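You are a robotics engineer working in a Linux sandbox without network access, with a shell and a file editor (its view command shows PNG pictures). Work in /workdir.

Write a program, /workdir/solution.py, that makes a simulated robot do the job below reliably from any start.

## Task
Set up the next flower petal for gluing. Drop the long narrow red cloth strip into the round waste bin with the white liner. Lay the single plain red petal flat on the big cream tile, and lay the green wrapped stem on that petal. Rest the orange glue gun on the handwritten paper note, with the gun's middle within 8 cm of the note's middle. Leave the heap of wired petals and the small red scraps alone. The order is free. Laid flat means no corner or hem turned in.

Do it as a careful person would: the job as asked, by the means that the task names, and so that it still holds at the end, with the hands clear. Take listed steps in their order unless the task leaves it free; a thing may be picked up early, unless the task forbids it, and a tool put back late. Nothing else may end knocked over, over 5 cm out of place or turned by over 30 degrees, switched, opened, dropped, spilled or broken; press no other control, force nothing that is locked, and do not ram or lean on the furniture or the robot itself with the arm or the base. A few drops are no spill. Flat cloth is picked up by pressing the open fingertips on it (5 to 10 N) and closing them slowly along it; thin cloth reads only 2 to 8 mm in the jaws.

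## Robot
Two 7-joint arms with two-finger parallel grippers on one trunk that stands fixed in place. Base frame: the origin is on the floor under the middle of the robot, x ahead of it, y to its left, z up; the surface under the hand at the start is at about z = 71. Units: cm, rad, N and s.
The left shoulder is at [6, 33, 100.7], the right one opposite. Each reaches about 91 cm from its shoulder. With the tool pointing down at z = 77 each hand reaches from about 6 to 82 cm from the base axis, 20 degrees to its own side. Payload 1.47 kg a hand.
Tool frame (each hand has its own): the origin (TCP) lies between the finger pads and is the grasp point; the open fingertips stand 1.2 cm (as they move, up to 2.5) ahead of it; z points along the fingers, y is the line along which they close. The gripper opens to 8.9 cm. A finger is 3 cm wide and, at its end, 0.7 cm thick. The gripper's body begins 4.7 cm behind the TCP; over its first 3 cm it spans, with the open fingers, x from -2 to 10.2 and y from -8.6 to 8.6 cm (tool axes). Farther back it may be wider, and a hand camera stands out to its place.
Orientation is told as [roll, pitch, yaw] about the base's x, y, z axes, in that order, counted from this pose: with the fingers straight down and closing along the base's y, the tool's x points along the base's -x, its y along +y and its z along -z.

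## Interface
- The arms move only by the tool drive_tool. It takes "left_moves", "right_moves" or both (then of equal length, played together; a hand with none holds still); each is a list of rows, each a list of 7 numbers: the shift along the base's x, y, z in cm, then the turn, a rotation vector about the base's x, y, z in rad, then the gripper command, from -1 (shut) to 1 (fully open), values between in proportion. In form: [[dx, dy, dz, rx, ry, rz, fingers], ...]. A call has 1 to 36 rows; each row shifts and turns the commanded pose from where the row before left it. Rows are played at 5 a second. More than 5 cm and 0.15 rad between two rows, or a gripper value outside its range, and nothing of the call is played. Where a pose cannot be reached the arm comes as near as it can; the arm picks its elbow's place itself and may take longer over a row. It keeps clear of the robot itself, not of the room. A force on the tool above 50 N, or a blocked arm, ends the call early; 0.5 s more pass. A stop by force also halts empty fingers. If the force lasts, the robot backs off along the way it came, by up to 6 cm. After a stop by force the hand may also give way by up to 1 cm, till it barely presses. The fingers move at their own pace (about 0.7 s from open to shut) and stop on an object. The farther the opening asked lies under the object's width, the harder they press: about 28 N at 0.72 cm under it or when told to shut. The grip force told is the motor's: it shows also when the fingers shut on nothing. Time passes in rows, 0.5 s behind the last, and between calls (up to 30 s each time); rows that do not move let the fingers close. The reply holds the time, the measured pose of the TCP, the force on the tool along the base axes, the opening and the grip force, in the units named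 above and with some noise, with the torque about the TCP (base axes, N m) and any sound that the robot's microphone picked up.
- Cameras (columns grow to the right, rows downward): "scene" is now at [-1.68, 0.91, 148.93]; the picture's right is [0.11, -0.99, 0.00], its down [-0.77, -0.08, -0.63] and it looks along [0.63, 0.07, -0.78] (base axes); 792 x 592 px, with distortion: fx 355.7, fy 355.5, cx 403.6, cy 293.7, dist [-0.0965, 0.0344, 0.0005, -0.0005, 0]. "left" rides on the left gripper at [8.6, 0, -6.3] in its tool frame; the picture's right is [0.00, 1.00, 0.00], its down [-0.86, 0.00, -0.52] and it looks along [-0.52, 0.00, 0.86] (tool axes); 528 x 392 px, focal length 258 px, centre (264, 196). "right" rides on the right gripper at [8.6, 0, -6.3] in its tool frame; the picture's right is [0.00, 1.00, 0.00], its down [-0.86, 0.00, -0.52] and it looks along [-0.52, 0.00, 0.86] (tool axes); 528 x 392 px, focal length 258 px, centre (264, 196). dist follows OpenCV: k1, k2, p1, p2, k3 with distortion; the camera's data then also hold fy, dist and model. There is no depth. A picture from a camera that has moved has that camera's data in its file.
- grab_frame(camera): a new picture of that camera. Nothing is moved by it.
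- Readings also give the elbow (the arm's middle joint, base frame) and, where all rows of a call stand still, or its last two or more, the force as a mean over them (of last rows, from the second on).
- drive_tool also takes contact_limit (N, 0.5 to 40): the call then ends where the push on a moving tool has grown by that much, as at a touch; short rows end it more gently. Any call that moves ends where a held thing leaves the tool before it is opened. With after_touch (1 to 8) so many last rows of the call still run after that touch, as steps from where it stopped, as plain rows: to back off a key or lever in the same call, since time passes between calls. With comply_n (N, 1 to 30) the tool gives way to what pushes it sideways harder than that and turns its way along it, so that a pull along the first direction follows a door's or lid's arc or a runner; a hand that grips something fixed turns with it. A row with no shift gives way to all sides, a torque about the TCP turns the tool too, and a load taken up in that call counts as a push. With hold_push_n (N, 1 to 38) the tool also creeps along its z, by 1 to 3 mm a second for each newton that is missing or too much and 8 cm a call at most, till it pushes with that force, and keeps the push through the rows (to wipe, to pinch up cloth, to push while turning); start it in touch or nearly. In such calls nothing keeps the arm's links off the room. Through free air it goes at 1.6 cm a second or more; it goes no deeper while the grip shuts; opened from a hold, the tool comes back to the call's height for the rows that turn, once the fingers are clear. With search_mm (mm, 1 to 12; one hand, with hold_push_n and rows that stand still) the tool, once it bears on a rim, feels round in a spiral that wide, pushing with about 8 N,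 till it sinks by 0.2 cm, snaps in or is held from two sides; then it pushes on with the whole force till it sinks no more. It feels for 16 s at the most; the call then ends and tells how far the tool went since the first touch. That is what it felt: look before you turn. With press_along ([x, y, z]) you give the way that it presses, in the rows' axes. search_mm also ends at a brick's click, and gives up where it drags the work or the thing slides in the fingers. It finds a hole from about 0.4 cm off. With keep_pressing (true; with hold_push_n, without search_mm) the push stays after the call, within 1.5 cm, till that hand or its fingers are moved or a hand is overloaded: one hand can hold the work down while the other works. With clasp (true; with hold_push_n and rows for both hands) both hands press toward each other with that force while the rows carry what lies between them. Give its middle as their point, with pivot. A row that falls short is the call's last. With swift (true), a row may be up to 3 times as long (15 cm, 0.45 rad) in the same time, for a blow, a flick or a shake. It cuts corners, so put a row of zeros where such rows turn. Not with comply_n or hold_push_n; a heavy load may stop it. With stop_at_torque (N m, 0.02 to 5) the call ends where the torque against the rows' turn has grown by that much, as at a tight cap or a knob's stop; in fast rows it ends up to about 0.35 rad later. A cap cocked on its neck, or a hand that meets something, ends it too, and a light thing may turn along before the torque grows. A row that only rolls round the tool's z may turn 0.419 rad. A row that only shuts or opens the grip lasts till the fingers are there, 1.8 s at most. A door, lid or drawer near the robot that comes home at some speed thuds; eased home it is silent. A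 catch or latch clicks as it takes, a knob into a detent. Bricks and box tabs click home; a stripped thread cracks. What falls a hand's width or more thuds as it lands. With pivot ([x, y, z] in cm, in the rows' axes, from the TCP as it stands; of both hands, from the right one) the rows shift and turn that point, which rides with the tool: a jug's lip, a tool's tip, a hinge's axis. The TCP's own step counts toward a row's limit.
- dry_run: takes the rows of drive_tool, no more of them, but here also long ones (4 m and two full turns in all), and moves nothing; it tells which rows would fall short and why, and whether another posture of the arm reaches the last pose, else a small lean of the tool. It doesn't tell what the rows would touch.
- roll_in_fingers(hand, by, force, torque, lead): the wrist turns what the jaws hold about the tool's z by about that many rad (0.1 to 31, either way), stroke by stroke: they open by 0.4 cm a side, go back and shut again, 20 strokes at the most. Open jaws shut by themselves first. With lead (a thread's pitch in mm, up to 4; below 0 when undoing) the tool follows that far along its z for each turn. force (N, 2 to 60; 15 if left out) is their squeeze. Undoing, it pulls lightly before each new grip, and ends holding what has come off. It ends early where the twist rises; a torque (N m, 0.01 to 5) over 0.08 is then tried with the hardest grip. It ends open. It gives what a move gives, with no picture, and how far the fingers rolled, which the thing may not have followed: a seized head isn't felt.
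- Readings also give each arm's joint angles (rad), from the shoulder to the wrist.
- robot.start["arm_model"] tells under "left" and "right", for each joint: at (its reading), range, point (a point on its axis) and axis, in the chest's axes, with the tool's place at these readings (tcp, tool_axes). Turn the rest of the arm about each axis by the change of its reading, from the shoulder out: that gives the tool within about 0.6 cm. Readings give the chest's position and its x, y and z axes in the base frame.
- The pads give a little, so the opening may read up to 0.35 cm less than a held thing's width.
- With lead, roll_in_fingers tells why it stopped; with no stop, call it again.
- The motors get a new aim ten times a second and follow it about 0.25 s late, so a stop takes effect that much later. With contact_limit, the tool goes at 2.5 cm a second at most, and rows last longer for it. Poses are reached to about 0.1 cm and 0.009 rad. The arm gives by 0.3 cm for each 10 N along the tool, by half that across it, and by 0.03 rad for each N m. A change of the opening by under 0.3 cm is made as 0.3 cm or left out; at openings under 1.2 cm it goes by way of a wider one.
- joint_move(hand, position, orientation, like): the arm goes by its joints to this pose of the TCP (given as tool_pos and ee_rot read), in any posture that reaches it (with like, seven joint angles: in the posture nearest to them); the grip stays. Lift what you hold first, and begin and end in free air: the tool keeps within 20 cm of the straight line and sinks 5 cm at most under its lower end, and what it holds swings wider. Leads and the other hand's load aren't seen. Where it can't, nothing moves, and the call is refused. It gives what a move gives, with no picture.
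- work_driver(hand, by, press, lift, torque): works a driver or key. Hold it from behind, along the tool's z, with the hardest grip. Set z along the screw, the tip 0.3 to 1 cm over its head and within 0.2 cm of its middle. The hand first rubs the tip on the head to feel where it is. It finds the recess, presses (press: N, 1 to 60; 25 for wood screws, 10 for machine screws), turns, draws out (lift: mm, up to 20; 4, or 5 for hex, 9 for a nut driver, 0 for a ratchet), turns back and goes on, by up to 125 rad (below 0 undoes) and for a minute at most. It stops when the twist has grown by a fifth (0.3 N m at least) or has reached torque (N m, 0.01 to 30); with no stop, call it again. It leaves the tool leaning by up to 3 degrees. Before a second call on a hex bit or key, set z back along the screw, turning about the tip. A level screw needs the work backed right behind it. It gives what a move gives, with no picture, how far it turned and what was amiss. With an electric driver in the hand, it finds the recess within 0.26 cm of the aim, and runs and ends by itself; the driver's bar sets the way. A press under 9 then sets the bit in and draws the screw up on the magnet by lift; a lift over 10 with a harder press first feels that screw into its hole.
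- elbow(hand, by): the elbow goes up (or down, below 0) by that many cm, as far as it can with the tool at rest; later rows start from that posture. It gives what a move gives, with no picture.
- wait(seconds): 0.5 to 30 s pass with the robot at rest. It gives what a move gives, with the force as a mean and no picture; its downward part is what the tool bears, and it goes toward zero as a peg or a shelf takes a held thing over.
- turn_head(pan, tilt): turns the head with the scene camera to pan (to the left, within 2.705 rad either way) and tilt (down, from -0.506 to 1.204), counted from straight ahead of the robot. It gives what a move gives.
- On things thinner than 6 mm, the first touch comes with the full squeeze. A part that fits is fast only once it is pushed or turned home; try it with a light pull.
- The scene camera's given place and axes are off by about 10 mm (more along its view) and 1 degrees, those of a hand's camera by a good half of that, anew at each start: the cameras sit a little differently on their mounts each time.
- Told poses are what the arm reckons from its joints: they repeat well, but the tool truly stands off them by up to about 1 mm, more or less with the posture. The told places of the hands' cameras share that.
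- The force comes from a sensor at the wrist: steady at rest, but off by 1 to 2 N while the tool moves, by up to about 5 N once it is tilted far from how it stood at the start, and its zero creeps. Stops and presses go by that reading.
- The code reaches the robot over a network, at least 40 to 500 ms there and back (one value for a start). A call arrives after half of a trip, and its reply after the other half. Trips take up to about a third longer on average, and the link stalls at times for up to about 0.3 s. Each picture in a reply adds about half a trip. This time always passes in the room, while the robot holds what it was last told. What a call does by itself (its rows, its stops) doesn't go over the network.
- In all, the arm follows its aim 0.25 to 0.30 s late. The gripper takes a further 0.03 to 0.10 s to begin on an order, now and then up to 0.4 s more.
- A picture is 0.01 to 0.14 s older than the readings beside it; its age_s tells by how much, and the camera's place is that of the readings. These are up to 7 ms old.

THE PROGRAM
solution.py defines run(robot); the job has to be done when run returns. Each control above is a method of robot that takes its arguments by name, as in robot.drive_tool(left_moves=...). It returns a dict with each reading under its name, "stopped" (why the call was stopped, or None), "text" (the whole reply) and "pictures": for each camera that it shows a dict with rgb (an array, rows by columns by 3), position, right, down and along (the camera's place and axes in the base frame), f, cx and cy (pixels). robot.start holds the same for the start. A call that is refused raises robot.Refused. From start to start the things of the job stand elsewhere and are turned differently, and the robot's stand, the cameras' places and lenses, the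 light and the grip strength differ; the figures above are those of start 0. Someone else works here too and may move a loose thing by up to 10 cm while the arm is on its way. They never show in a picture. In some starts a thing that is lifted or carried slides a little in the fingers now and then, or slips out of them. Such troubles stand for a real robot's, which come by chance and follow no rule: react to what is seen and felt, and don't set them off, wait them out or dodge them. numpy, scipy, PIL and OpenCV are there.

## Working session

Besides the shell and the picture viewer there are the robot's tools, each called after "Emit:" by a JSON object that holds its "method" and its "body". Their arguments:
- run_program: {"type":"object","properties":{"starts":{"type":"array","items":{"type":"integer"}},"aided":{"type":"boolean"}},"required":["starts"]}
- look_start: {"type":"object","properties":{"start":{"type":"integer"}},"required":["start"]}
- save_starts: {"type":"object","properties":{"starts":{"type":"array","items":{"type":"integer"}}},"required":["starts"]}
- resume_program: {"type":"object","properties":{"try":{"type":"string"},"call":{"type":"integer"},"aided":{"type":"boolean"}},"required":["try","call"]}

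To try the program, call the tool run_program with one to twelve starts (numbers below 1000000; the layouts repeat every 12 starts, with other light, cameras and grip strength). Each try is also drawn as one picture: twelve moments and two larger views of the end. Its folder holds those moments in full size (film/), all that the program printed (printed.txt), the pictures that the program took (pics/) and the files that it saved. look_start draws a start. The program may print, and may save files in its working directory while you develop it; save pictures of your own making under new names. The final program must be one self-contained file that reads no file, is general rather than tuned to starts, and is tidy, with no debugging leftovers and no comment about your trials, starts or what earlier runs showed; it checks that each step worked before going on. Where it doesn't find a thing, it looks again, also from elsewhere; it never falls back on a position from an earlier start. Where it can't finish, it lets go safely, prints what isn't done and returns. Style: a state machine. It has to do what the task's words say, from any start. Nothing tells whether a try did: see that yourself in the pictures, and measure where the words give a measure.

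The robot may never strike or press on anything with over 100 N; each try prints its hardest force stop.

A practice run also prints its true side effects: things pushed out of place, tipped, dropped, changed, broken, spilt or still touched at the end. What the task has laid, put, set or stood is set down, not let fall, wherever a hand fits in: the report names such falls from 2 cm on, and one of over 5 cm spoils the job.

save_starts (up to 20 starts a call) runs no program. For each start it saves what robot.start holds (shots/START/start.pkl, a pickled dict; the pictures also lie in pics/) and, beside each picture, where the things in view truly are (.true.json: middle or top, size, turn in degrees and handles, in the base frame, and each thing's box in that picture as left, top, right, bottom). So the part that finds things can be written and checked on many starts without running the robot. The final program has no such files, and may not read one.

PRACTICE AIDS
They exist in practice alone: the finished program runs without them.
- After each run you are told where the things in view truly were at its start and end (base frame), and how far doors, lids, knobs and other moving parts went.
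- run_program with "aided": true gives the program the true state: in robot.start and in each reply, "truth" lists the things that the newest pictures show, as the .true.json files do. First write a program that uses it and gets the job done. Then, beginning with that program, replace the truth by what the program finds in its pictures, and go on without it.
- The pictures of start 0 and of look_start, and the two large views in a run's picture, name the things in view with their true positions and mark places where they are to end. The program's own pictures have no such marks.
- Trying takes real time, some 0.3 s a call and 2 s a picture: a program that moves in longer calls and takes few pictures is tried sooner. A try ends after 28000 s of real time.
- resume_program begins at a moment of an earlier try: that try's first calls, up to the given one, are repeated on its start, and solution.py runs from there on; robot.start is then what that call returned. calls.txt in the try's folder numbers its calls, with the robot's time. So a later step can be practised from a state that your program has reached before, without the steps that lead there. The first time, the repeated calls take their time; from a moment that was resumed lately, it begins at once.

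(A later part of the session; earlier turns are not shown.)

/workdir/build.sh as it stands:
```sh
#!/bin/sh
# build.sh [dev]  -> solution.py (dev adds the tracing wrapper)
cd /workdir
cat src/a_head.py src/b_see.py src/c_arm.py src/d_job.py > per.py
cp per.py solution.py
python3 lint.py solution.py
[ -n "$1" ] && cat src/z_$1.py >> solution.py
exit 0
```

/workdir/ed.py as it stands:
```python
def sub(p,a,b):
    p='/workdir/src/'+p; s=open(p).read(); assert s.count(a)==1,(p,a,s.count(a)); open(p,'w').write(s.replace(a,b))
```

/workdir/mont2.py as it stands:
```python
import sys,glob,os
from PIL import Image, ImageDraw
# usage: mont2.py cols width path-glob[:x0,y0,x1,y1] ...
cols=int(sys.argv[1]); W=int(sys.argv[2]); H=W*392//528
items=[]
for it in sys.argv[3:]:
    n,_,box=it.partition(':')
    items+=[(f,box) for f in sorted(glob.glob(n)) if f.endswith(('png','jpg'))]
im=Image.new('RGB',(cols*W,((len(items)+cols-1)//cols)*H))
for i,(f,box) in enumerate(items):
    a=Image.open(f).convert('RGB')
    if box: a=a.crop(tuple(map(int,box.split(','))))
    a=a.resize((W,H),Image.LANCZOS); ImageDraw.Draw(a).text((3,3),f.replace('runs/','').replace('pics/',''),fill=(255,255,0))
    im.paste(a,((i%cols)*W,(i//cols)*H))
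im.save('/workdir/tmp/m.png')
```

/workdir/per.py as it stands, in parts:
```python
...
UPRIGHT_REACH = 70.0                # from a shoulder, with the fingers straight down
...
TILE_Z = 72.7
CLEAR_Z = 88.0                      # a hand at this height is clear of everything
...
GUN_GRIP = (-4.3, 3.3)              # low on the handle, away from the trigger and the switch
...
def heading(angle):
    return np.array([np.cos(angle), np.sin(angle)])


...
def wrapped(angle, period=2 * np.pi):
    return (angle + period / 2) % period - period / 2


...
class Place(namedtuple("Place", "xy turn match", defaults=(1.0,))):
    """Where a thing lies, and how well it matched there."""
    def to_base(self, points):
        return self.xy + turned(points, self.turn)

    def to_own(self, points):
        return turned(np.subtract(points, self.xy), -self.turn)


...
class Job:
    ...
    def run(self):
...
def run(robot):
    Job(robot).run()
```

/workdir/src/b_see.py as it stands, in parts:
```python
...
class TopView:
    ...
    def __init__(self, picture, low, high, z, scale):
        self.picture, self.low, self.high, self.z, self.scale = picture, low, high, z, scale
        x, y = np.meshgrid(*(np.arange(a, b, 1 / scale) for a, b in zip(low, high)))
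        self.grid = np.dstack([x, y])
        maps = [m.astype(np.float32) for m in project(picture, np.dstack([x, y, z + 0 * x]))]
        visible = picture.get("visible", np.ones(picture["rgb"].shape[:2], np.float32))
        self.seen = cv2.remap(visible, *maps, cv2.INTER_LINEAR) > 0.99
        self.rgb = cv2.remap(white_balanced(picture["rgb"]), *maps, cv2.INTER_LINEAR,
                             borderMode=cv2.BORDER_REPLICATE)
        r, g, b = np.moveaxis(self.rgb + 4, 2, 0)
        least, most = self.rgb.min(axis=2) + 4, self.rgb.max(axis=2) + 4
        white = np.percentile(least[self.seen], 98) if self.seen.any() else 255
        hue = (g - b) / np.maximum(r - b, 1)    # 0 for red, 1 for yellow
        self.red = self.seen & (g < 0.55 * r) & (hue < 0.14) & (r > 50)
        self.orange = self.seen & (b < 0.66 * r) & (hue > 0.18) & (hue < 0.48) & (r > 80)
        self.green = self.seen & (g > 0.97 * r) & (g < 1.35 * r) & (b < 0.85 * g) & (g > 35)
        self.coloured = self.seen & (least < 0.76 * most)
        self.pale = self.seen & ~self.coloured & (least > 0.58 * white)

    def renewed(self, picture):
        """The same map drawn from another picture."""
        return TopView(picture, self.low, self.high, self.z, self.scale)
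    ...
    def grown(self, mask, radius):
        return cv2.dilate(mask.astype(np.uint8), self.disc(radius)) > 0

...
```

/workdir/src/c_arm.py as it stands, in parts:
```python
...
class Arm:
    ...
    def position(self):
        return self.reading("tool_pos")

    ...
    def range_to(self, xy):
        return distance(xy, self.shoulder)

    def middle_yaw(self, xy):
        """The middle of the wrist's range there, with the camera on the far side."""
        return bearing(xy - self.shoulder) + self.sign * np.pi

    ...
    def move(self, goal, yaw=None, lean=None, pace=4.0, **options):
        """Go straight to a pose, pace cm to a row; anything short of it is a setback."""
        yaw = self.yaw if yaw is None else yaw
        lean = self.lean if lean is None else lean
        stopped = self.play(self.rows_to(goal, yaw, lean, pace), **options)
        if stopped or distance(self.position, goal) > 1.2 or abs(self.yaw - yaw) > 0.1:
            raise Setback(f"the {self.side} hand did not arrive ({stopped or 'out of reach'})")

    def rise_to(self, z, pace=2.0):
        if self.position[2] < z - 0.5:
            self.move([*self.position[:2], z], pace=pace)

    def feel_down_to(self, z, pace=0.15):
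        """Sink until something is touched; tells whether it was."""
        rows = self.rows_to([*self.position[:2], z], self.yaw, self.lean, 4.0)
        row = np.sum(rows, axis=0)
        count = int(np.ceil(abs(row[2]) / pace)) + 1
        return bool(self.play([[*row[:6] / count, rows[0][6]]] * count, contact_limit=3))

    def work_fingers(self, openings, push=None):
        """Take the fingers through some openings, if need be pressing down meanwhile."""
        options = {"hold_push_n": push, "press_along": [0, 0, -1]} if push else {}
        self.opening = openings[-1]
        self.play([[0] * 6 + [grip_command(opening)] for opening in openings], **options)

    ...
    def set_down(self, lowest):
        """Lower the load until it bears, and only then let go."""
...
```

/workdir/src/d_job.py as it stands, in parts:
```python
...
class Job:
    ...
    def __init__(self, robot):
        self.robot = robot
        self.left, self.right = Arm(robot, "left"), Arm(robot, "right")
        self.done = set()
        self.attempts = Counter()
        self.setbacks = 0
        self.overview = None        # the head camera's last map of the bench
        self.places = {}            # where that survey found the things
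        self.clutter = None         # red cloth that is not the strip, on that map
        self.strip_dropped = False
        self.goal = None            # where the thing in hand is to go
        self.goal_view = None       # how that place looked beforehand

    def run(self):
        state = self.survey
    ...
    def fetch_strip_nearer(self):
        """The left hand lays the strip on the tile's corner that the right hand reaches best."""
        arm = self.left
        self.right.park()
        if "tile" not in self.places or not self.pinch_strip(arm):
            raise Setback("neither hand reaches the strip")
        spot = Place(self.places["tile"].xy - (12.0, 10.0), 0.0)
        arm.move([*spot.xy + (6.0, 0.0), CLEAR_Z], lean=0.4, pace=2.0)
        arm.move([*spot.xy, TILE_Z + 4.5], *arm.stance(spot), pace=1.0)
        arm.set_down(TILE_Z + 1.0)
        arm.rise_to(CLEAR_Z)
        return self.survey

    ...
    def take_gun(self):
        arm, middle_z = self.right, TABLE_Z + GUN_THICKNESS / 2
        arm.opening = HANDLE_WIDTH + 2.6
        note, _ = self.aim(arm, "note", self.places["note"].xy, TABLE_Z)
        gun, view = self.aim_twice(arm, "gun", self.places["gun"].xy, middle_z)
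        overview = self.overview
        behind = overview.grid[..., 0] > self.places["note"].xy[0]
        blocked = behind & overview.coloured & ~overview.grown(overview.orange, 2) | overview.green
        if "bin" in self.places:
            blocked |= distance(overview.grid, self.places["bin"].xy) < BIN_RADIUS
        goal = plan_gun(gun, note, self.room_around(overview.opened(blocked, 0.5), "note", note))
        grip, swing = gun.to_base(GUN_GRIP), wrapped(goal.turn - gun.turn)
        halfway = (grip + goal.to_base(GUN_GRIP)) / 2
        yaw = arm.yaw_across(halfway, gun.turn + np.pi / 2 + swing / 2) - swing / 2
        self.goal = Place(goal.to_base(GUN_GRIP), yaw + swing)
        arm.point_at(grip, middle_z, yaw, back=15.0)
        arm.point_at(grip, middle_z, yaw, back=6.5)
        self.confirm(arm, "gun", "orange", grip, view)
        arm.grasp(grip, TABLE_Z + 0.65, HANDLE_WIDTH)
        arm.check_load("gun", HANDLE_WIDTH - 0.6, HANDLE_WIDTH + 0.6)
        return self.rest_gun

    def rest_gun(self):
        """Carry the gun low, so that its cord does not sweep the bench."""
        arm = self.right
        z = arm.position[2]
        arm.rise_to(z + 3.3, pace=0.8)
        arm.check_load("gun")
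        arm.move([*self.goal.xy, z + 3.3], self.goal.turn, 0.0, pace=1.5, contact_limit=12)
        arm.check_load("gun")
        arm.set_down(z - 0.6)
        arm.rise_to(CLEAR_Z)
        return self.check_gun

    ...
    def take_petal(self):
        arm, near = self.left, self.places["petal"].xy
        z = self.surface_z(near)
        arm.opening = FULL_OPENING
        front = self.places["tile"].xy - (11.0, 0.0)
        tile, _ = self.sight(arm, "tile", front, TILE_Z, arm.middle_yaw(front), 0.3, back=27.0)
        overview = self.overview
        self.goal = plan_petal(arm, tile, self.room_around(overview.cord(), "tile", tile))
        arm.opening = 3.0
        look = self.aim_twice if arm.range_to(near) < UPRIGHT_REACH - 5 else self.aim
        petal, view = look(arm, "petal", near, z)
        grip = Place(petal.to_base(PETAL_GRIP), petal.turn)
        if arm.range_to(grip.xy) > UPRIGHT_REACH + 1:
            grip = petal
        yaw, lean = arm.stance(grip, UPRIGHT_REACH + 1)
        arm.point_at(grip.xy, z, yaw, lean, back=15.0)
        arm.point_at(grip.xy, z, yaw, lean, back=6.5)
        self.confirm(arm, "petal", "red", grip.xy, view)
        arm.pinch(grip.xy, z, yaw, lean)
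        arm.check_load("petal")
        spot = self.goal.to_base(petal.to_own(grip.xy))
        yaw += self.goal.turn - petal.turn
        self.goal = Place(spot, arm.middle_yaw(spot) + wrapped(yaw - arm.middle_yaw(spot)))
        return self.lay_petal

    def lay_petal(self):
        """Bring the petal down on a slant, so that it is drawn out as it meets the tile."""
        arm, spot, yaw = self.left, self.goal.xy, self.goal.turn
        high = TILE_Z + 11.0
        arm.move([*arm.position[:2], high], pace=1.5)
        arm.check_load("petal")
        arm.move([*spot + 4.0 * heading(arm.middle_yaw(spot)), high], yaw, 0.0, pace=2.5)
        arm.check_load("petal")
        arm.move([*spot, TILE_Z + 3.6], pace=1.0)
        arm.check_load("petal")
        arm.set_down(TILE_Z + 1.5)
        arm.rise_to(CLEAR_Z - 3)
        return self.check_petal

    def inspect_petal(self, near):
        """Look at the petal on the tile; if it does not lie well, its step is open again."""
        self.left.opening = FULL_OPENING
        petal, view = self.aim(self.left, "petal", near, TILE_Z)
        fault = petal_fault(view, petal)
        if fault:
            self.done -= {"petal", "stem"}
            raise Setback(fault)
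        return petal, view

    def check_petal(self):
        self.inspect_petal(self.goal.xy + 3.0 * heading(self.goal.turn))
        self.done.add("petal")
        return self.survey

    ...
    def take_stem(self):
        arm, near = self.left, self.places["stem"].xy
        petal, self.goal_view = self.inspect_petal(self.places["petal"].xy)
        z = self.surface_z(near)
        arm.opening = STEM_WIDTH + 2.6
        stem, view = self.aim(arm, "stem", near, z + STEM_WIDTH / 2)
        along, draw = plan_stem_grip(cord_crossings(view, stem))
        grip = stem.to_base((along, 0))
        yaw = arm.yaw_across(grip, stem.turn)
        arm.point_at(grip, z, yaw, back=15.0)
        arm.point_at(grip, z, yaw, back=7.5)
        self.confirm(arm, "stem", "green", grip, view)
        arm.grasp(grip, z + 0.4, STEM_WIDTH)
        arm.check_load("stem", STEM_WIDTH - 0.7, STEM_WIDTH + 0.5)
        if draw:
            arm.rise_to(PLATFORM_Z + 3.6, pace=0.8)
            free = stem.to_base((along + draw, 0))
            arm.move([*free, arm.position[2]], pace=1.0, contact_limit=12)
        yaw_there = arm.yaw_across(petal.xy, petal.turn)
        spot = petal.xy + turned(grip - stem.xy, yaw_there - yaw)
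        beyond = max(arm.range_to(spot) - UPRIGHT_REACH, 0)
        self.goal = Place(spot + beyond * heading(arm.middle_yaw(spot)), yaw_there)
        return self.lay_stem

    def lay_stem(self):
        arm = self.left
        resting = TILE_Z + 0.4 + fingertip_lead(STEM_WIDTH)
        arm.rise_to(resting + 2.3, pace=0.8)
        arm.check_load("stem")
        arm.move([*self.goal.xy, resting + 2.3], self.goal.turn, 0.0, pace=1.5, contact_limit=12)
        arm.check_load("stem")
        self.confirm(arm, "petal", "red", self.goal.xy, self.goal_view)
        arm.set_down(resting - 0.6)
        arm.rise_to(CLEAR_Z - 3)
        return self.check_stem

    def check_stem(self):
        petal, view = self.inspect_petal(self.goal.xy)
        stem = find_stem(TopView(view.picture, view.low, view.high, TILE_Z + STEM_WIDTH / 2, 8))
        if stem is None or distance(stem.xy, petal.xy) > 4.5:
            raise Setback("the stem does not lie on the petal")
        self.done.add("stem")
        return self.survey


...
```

View /workdir/tmp/m.png

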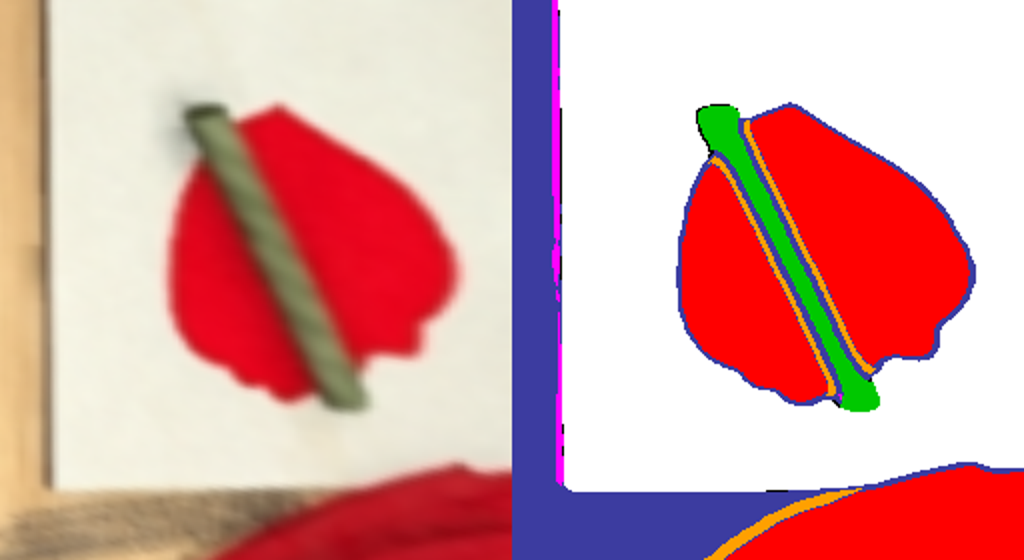

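```bash
cd /workdir && python3 - <<'EOF'
from ed import sub
sub('b_see.py','''        self.pale = self.seen & ~self.coloured & (least > 0.58 * white)
''','''        self.pale = self.seen & ~self.coloured & (least > 0.58 * white)
        blend = self.coloured & ~self.red & self.grown(self.red, 0.8)
        self.green |= blend & self.grown(self.green, 0.6)       # red bleeds into its neighbours
''')
sub('c_arm.py','''        if self.position[2] < z - 0.5:
            self.move([*self.position[:2], z], pace=pace)
''','''        """Go up; at full stretch the hand has to draw in as it does."""
        xy, climb = self.position[:2], z - self.position[2]
        stretch = self.range_to(xy) - UPRIGHT_REACH - 20 * self.lean
        if climb > 0.5:
            inward = np.clip(stretch + 1, 0, climb / 4) * heading(self.middle_yaw(xy))
            self.move([*xy + inward, z], pace=pace)
''')
sub('d_job.py','''        arm.set_down(TILE_Z + 1.5)
        arm.rise_to(CLEAR_Z - 3)
        return self.check_petal
''','''        arm.set_down(TILE_Z + 1.5)
        return self.smooth_petal

    def smooth_petal(self):
        """Spread the fingertips over what is left of the fold."""
        arm, middle = self.left, self.goal.xy
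        middle = middle + max(arm.range_to(middle) - UPRIGHT_REACH, 0) * heading(arm.middle_yaw(middle))
        arm.opening = 1.3
        arm.move([*middle, TILE_Z + 5.0], pace=1.5)
        if arm.feel_down_to(TILE_Z + 1.5):
            arm.work_fingers([1.3] * 5, push=6)
            arm.work_fingers(np.arange(1.7, 6.5, 0.4), push=6)
        arm.rise_to(CLEAR_Z - 3, pace=1.5)
        return self.check_petal
''')
sub('d_job.py','''        spot = self.goal.to_base(petal.to_own(grip.xy))
        yaw += self.goal.turn - petal.turn
        self.goal = Place(spot, arm.middle_yaw(spot) + wrapped(yaw - arm.middle_yaw(spot)))
        return self.lay_petal
''','''        spot = self.goal.to_base(petal.to_own(grip.xy))
        yaw += self.goal.turn - petal.turn
        self.release = Place(spot, arm.middle_yaw(spot) + wrapped(yaw - arm.middle_yaw(spot)))
        return self.lay_petal
''')
sub('d_job.py',"arm, spot, yaw = self.left, self.goal.xy, self.goal.turn","arm, spot, yaw = self.left, self.release.xy, self.release.turn")
sub('d_job.py',"self.inspect_petal(self.goal.xy + 3.0 * heading(self.goal.turn))","self.inspect_petal(self.goal.xy)")
sub('d_job.py','''        self.goal_view = None       # how that place looked beforehand
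''','''        self.goal_view = None       # how that place looked beforehand
        self.release = None         # where, and at what yaw, the hand is to let go of it
''')
sub('d_job.py','''        arm, middle = self.left, self.goal.xy
        middle = middle + max(arm.range_to(middle) - UPRIGHT_REACH, 0) * heading(arm.middle_yaw(middle))
        arm.opening = 1.3
        arm.move([*middle, TILE_Z + 5.0], pace=1.5)
''','''        arm = self.left
        arm.opening = 1.3
        arm.move([*self.goal.xy, TILE_Z + 5.0], pace=1.5)
''')
sub('d_job.py',"        self.goal = Place(goal.to_base(GUN_GRIP), yaw + swing)\n","        self.release = Place(goal.to_base(GUN_GRIP), yaw + swing)\n")
sub('d_job.py',"arm.move([*self.goal.xy, z + 3.3], self.goal.turn, 0.0, pace=1.5, contact_limit=12)","arm.move([*self.release.xy, z + 3.3], self.release.turn, 0.0, pace=1.5, contact_limit=12)")
sub('d_job.py',"        self.goal = Place(spot + beyond * heading(arm.middle_yaw(spot)), yaw_there)\n","        self.goal = petal\n        self.release = Place(spot + beyond * heading(arm.middle_yaw(spot)), yaw_there)\n")
sub('d_job.py',"arm.move([*self.goal.xy, resting + 2.3], self.goal.turn, 0.0, pace=1.5, contact_limit=12)","arm.move([*self.release.xy, resting + 2.3], self.release.turn, pace=1.5, contact_limit=12)")
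EOF
./build.sh dev
cat > lg.sh <<'EOF'
#!/bin/sh
# lg.sh run-glob [grep-pattern] : compact log
for d in /workdir/runs/$1; do echo "== $d"; grep "${2:-STOP\|plan_\|aim_twice\|fault\|changed_share 0.[1-9]\|changed_share 0.0[4-9]\|truth h\|truth wr\|pinch}" $d/log.txt | sed 's/ None//g; s/wrapped flower //; s/hot glue //; s/handwritten //; s/   truth/ T/; s/, /,/g; s/^\[ *\([0-9]*\) *[0-9.]*\]/\1/' | cut -c1-150; done
EOF
```

```text
unused local contour in __init__
unused globals []
unused methods []
long lines []
```

Emit:
{"method": "run_program", "body": {"starts": [2,9,3], "aided": true}}

```text
start 2: the program ran to its end; ended at 302 s after 133 calls; force stops 0; side effects: none; picture: runs/012_start2/film.png
truly, at the start (base frame, cm): cloth strip middle [74.1, 18.2, 72.9], its own corners [[82.2, 21.2, 72.9], [65.6, 16.8, 72.8], [66.0, 15.4, 72.7], [82.6, 19.7, 72.8]], 100% lying open; waste bin middle [66.2, -24.2, 61.8], turned -90.0 degrees; plain petal middle [35.9, 35.0, 71.2], its own corners [[29.2, 39.7, 71.0], [26.7, 32.0, 71.0], [40.8, 28.3, 71.0], [43.0, 39.8, 71.0]], 100% lying open; work tile top [78.8, 27.0, 72.7], turned -90.0 degrees; wrapped flower stem middle [35.0, 19.0, 72.0], turned 0.0 degrees; hot glue gun middle [45.5, 4.6, 72.3], turned 71.0 degrees; handwritten note middle [36.0, -25.0, 71.0], its own corners [[27.5, -15.5, 71.0], [29.5, -34.5, 71.0], [44.7, -35.6, 71.0], [42.7, -14.5, 71.0]], 100% lying open; glue gun switch middle [43.0, 0.9, 73.7], turned to 12.0 degrees (shut -12.0, open 12.0); glue stick in the gun middle [45.0, -10.1, 72.3], slid to 0.0 (shut 0.0, open 9.0); glue gun trigger middle [46.2, 3.0, 72.3], turned to -0.0 degrees (shut 0.0, open 22.0); glue gun cord middle [61.0, -6.2, 72.8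]; cloth offcut middle [67.2, -4.2, 72.1], its own corners [[66.1, -5.8, 72.0], [68.4, -4.2, 72.1], [68.3, -2.7, 72.0], [66.0, -4.3, 72.0]], 100% lying open; cloth offcut middle [67.5, -2.1, 72.1], its own corners [[66.0, -2.9, 72.0], [68.8, -2.5, 72.1], [68.9, -1.2, 72.0], [66.1, -1.7, 72.0]], 100% lying open; cloth offcut middle [67.9, -10.9, 72.1], its own corners [[66.1, -11.7, 72.0], [69.6, -11.2, 72.0], [69.7, -10.1, 72.0], [66.2, -10.5, 72.0]], 100% lying open; cloth offcut middle [69.3, -5.1, 72.1], its own corners [[68.1, -5.4, 72.1], [70.6, -6.5, 72.2], [70.5, -4.9, 72.2], [68.0, -3.7, 72.0]], 100% lying open; cloth offcut middle [69.3, -7.4, 72.1], its own corners [[68.6, -8.3, 72.0], [70.9, -7.5, 72.1], [70.0, -6.5, 72.1], [67.8, -7.4, 72.0]], 100% lying open
truly, at the end (base frame, cm): cloth strip middle [66.2, -23.7, 52.7], its own corners [[73.1, -25.8, 51.8], [59.8, -26.9, 51.8], [59.9, -27.2, 53.3], [73.2, -25.8, 53.3]], 47% lying open; waste bin middle [66.2, -24.2, 61.8], turned -90.0 degrees; plain petal middle [74.5, 31.1, 72.9], its own corners [[66.6, 28.8, 72.7], [71.0, 22.0, 72.7], [82.8, 30.7, 73.2], [75.3, 39.6, 73.0]], 100% lying open; work tile top [78.8, 27.0, 72.7], turned -90.0 degrees; wrapped flower stem middle [72.9, 32.2, 73.8], turned 49.0 degrees; hot glue gun middle [41.8, -31.1, 72.3], turned 95.0 degrees; handwritten note middle [44.2, -33.6, 71.0], its own corners [[32.3, -28.8, 71.0], [42.5, -45.0, 71.0], [56.7, -39.3, 71.0], [45.6, -21.2, 71.0]], 100% lying open; glue gun switch middle [41.0, -35.5, 73.7], turned to 12.0 degrees (shut -12.0, open 12.0); glue gun trigger middle [43.1, -32.3, 72.4], turned to -0.0 degrees (shut 0.0, open 22.0); glue stick in the gun middle [47.4, -44.7, 72.4], slid to 0.0 (shut 0.0, open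 9.0); stem wire middle [64.0, 50.6, 72.1], turned -7.0 degrees; stem wire middle [65.3, 48.2, 72.1], turned -4.0 degrees; stem wire middle [63.9, 50.9, 72.1], turned -7.0 degrees; stem wire middle [65.0, 49.1, 72.1], turned -5.0 degrees; stem wire middle [65.3, 48.8, 72.1], turned -5.0 degrees; stem wire middle [64.2, 51.2, 72.1], turned -7.0 degrees
truly, parts that move: glue gun switch turns from -12 (shut) to 12 (open) degrees: 12 at the start, 12 to 12 on the way, 12 at the end; glue stick in the gun slides from 0 (shut) to 90 (open) mm: 0 at the start, 0 to 0 on the way, 0 at the end; glue gun trigger turns from 0 (shut) to 22 (open) degrees: -0 at the start, -0 to -0 on the way, -0 at the end
Setback in check_gun: the note is not where it was
Done: drop the strip into the bin
Done: lay the petal flat on the tile
Done: lay the stem on the petal
Done: rest the glue gun on the note

start 9: the program ran to its end; ended at 426 s after 200 calls; force stops 0; side effects: none; picture: runs/012_start9/film.png
truly, at the start (base frame, cm): cloth strip middle [69.1, 18.2, 72.9], its own corners [[77.2, 21.2, 72.9], [60.6, 16.8, 72.8], [61.0, 15.4, 72.7], [77.6, 19.7, 72.8]], 100% lying open; waste bin middle [61.2, -24.2, 61.8], turned -90.0 degrees; plain petal middle [30.9, 35.0, 71.2], its own corners [[24.2, 39.7, 71.0], [21.7, 32.0, 71.0], [35.8, 28.3, 71.0], [38.0, 39.8, 71.0]], 100% lying open; work tile top [73.8, 27.0, 72.7], turned -90.0 degrees; wrapped flower stem middle [23.4, 13.8, 72.0], turned 76.0 degrees; hot glue gun middle [44.7, 8.1, 72.4], turned 13.0 degrees; handwritten note middle [31.0, -25.0, 71.0], its own corners [[22.5, -15.5, 71.0], [24.4, -34.5, 71.0], [39.7, -35.6, 71.0], [37.7, -14.5, 71.0]], 100% lying open; stem wire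 middle [60.3, 48.2, 72.1], turned -4.0 degrees; stem wire middle [61.1, 47.9, 72.1], turned -4.0 degrees; stem wire middle [60.3, 48.8, 72.1], turned -5.0 degrees; stem wire middle [60.0, 49.1, 72.1], turned -5.0 degrees; stem wire middle [61.1, 48.5, 72.1], turned -4.0 degrees; stem wire middle [60.6, 49.4, 72.1], turned -6.0 degrees; stem wire middle [60.6, 49.7, 72.1], turned -6.0 degrees; stem wire middle [60.0, 50.0, 72.1], turned -6.0 degrees; stem wire middle [59.0, 50.6, 72.1], turned -7.0 degrees
truly, at the end (base frame, cm): cloth strip middle [59.8, -25.3, 53.4], its own corners [[67.8, -26.7, 52.5], [53.7, -25.2, 57.8], [53.9, -23.7, 57.8], [67.8, -25.2, 52.5]], 94% lying open; waste bin middle [61.2, -24.2, 61.8], turned -90.0 degrees; plain petal middle [30.9, 35.0, 71.2], its own corners [[24.2, 39.7, 71.0], [21.7, 32.0, 71.0], [35.8, 28.3, 71.0], [38.0, 39.8, 71.0]], 100% lying open; work tile top [73.8, 27.0, 72.7], turned -90.0 degrees; wrapped flower stem middle [23.4, 13.8, 72.0], turned 76.0 degrees; hot glue gun middle [37.7, -40.7, 72.7], turned 53.0 degrees; handwritten note middle [37.6, -42.6, 71.0], its own corners [[34.0, -30.4, 71.0], [27.6, -48.4, 71.0], [40.9, -55.9, 71.0], [48.1, -36.0, 71.0]], 100% lying open; glue gun switch middle [34.2, -43.5, 74.1], turned to 12.0 degrees (shut -12.0, open 12.0); glue gun trigger middle [37.8, -42.4, 72.6], turned to -0.0 degrees (shut 0.0, open 22.0); glue stick in the gun middle [32.8, -54.5, 72.3], slid to 0.0 (shut 0.0, open 9.0); stem wire middle [60.3, 48.2, 72.1], turned -4.0 degrees; stem wire middle [60.0, 49.1, 72.1], turned -5.0 degrees; stem wire middle [60.3, 48.8, 72.1], turned -5.0 degrees; stem wire middle [59.0, 50.6, 72.1], turned -7.0 degrees; stem wire middle [58.9, 50.9, 72.1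], turned -7.0 degrees; stem wire middle [61.1, 47.9, 72.1], turned -4.0 degrees
truly, parts that move: glue gun switch turns from -12 (shut) to 12 (open) degrees: 12 at the start, 12 to 12 on the way, 12 at the end; glue gun trigger turns from 0 (shut) to 22 (open) degrees: -0 at the start, -0 to -0 on the way, -0 at the end; glue stick in the gun slides from 0 (shut) to 90 (open) mm: -0 at the start, -0 to -0 on the way, 0 at the end
Setback in take_strip: the strip is not where it was
Setback in take_strip: the strip is not where it was
Setback in take_strip: the strip is not where it was
Setback in take_strip: the strip is not where it was
Setback in take_strip: the strip is not where it was
Setback in take_petal: the tile is not where it was
Setback in take_petal: the tile is not where it was
Setback in take_petal: the tile is not where it was
Setback in take_petal: the tile is not where it was
Setback in take_petal: the tile is not where it was
Setback in take_petal: the tile is not where it was
Setback in check_gun: the note is not where it was
NOT DONE: drop the strip into the bin
NOT DONE: lay the petal flat on the tile
NOT DONE: lay the stem on the petal
Done: rest the glue gun on the note

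start 3: the program ran to its end; ended at 260 s after 106 calls; force stops 0; side effects: none; picture: runs/012_start3/film.png
truly, at the start (base frame, cm): cloth strip middle [69.1, 8.2, 72.9], its own corners [[77.2, 11.2, 72.9], [60.6, 6.8, 72.8], [61.0, 5.4, 72.7], [77.6, 9.7, 72.8]], 100% lying open; waste bin middle [61.2, -34.2, 61.8], turned -90.0 degrees; plain petal middle [30.9, 25.0, 71.2], its own corners [[24.2, 29.7, 71.0], [21.7, 22.0, 71.0], [35.8, 18.3, 71.0], [38.0, 29.8, 71.0]], 100% lying open; work tile top [73.8, 17.0, 72.7], turned -90.0 degrees; wrapped flower stem middle [24.0, -12.1, 72.0], turned 64.0 degrees; hot glue gun middle [41.2, -6.8, 72.3], turned -109.0 degrees; handwritten note middle [31.0, -35.0, 71.0], its own corners [[22.4, -25.5, 71.0], [24.4, -44.5, 71.0], [39.7, -45.6, 71.0], [37.7, -24.5, 71.0]], 100% lying open; cloth offcut middle [62.9, -20.9, 72.1], its own corners [[61.1, -21.7, 72.0], [64.6, -21.2, 72.0], [64.7, -20.1, 72.0], [61.2, -20.5, 72.0]], 100% lying open; glue gun cord middle [65.5, -11.1, 73.9]; cloth offcut middle [64.3, -17.4, 72.1], its own corners [[63.6, -18.3, 72.0], [65.9, -17.5, 72.1], [65.0, -16.5, 72.1], [62.8, -17.4, 72.0]], 100% lying open; cloth offcut middle [62.2, -14.2, 72.1], its own corners [[61.1, -15.8, 72.0], [63.4, -14.2, 72.1], [63.3, -12.7, 72.0], [61.0, -14.3, 72.0]], 100% lying open; cloth offcut middle [64.3, -15.1, 72.1], its own corners [[63.1, -15.4, 72.1], [65.6, -16.5, 72.2], [65.5, -14.9, 72.2], [63.0, -13.7, 72.0]], 100% lying open; cloth offcut middle [66.0, -16.6, 72.1], its own corners [[66.1, -17.9, 72.0], [67.2, -15.6, 72.1], [65.9, -15.3, 72.1], [64.8, -17.6, 72.0]], 100% lying open; cloth offcut middle [65.8, -15.1, 72.2], its own corners [[64.5, -15.7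, 72.2], [66.7, -15.7, 72.2], [67.2, -14.5, 72.2], [65.0, -14.5, 72.2]], 100% lying open; cloth offcut middle [62.5, -12.1, 72.1], its own corners [[61.0, -12.9, 72.0], [63.8, -12.5, 72.1], [63.9, -11.2, 72.0], [61.1, -11.7, 72.0]], 100% lying open; cloth offcut middle [65.2, -13.0, 72.1], its own corners [[64.0, -14.3, 72.0], [66.7, -13.0, 72.0], [66.4, -11.7, 72.0], [63.7, -13.0, 72.0]], 100% lying open
truly, at the end (base frame, cm): cloth strip middle [60.1, -34.2, 52.9], its own corners [[68.2, -33.7, 52.1], [54.3, -35.2, 56.9], [53.8, -33.8, 56.7], [67.9, -32.3, 52.1]], 97% lying open; waste bin middle [61.2, -34.2, 61.8], turned -90.0 degrees; plain petal middle [68.1, 21.7, 73.0], its own corners [[62.5, 27.5, 72.7], [58.6, 20.5, 72.7], [71.8, 14.2, 73.4], [76.0, 25.0, 73.3]], 100% lying open; work tile top [73.8, 17.0, 72.7], turned -90.0 degrees; wrapped flower stem middle [67.8, 23.4, 73.8], turned 168.0 degrees; hot glue gun middle [31.1, -32.8, 72.3], turned -88.0 degrees; handwritten note middle [31.0, -35.0, 71.0], its own corners [[22.4, -25.5, 71.0], [24.5, -44.5, 71.0], [39.8, -45.5, 71.0], [37.7, -24.5, 71.0]], 100% lying open; glue gun switch middle [32.1, -28.5, 73.7], turned to 12.0 degrees (shut -12.0, open 12.0); glue gun trigger middle [29.8, -31.6, 72.4], turned to -0.0 degrees (shut 0.0, open 22.0); stem wire middle [58.9, 40.9, 72.1], turned -7.0 degrees; stem wire middle [59.0, 40.6, 72.1], turned -7.0 degrees; stem wire middle [59.2, 41.2, 72.1], turned -7.0 degrees; stem wire middle [60.0, 39.1, 72.1], turned -5.0 degrees; stem wire middle [60.0, 40.3, 72.1], turned -7.0 degrees; stem wire middle [60.0, 40.0, 72.1], turned -6.0 degrees; stem wire middle [60.3, 38.8, 72.1], turned -5.0 degrees
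truly, parts that move: glue gun switch turns from -12 (shut) to 12 (open) degrees: 12 at the start, 12 to 12 on the way, 12 at the end; glue gun trigger turns from 0 (shut) to 22 (open) degrees: -0 at the start, -0 to -0 on the way, -0 at the end; glue stick in the gun slides from 0 (shut) to 90 (open) mm: 0 at the start, 0 to 0 on the way, 0 at the end
Done: drop the strip into the bin
Done: lay the petal flat on the tile
Done: lay the stem on the petal
Done: rest the glue gun on the note
```

```bash
cd /workdir
./lg.sh '012_start[29]' 'plan_gun\|truth h\|fault' ; python3 - <<'EOF'
import glob,subprocess
a=[]
R='/workdir/runs/012_start9/pics/'
L=sorted(glob.glob(R+'*left.png')); S=sorted(glob.glob(R+'*scene.png')); G=sorted(glob.glob(R+'*right.png'))
a+=[S[1],G[3],L[1],S[-2]+':200,170,640,496']
R='/workdir/runs/012_start2/pics/'
S=sorted(glob.glob(R+'*scene.png')); G=sorted(glob.glob(R+'*right.png'))
a+=[S[-3]+':200,170,640,496',S[-2]+':200,170,640,496',S[-1]+':200,170,640,496',G[-1]]
subprocess.run(['python3','mont2.py','4','480']+a)
EOF
```

```text
== /workdir/runs/012_start2
54 petal_fault missing[0.0,0.0,0.0] red221 true open 1.0 top 73.5
59 petal_fault missing[0.0,0.0,0.0] red218 true open 1.0 top 73.5
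77 petal_fault missing[0.0,0.0,0.0] red184 true open 1.0 top 73.5
87 plan_gun [35.6,-23.1] off[0.0,2.0] swing22 tip[41.1,-46.1]
94  T gun [45.5,4.6,72.3] -> [45.5,4.6,75.5] 71.0 0
95  T gun [45.5,4.6,75.5] -> [36.1,-21.6,75.6] 92.0 0
95  T note [36.0,-24.9,71.0] -> [44.2,-33.6,71.0] 1.0 71.0
96  T gun [36.1,-21.6,75.6] -> [35.7,-22.9,75.6] 93.0 0
97  T gun [35.7,-22.9,75.6] -> [35.7,-22.9,72.8] 93.0 0
114 plan_gun [41.7,-31.1] off[-2.5,2.5] swing3 tip[48.6,-53.8]
121  T gun [35.8,-22.6,72.3] -> [35.8,-22.6,75.6] 92.0 0
122  T gun [35.8,-22.6,75.6] -> [41.8,-31.1,75.6] 95.0 0
123  T gun [41.8,-31.1,75.6] -> [41.8,-31.1,72.8] 95.0 0
== /workdir/runs/012_start9
130 plan_gun [35.2,-23.4] off[4.6,1.9] swing25 tip[19.5,-41.2]
137  T gun [44.5,8.1,72.4] -> [44.4,8.0,75.6] 14.0 0
138  T gun [44.4,8.0,75.6] -> [36.7,-18.1,75.7] 35.0 0
138  T note [31.0,-25.0,71.0] -> [37.9,-41.9,71.0] 1.0 71.0
139  T gun [36.7,-18.1,75.7] -> [35.0,-23.3,75.6] 39.0 1
140  T gun [35.0,-23.3,75.6] -> [35.1,-23.3,72.9] 39.0 1
169 plan_gun [37.7,-41.0] off[0.0,2.0] swing12 tip[26.7,-62.0]
176  T gun [34.8,-23.3,72.3] -> [34.8,-23.3,75.6] 41.0 0
177  T gun [34.8,-23.3,75.6] -> [37.6,-40.7,75.6] 53.0 0
178  T gun [37.6,-40.7,75.6] -> [37.6,-40.7,72.8] 53.0 0
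```

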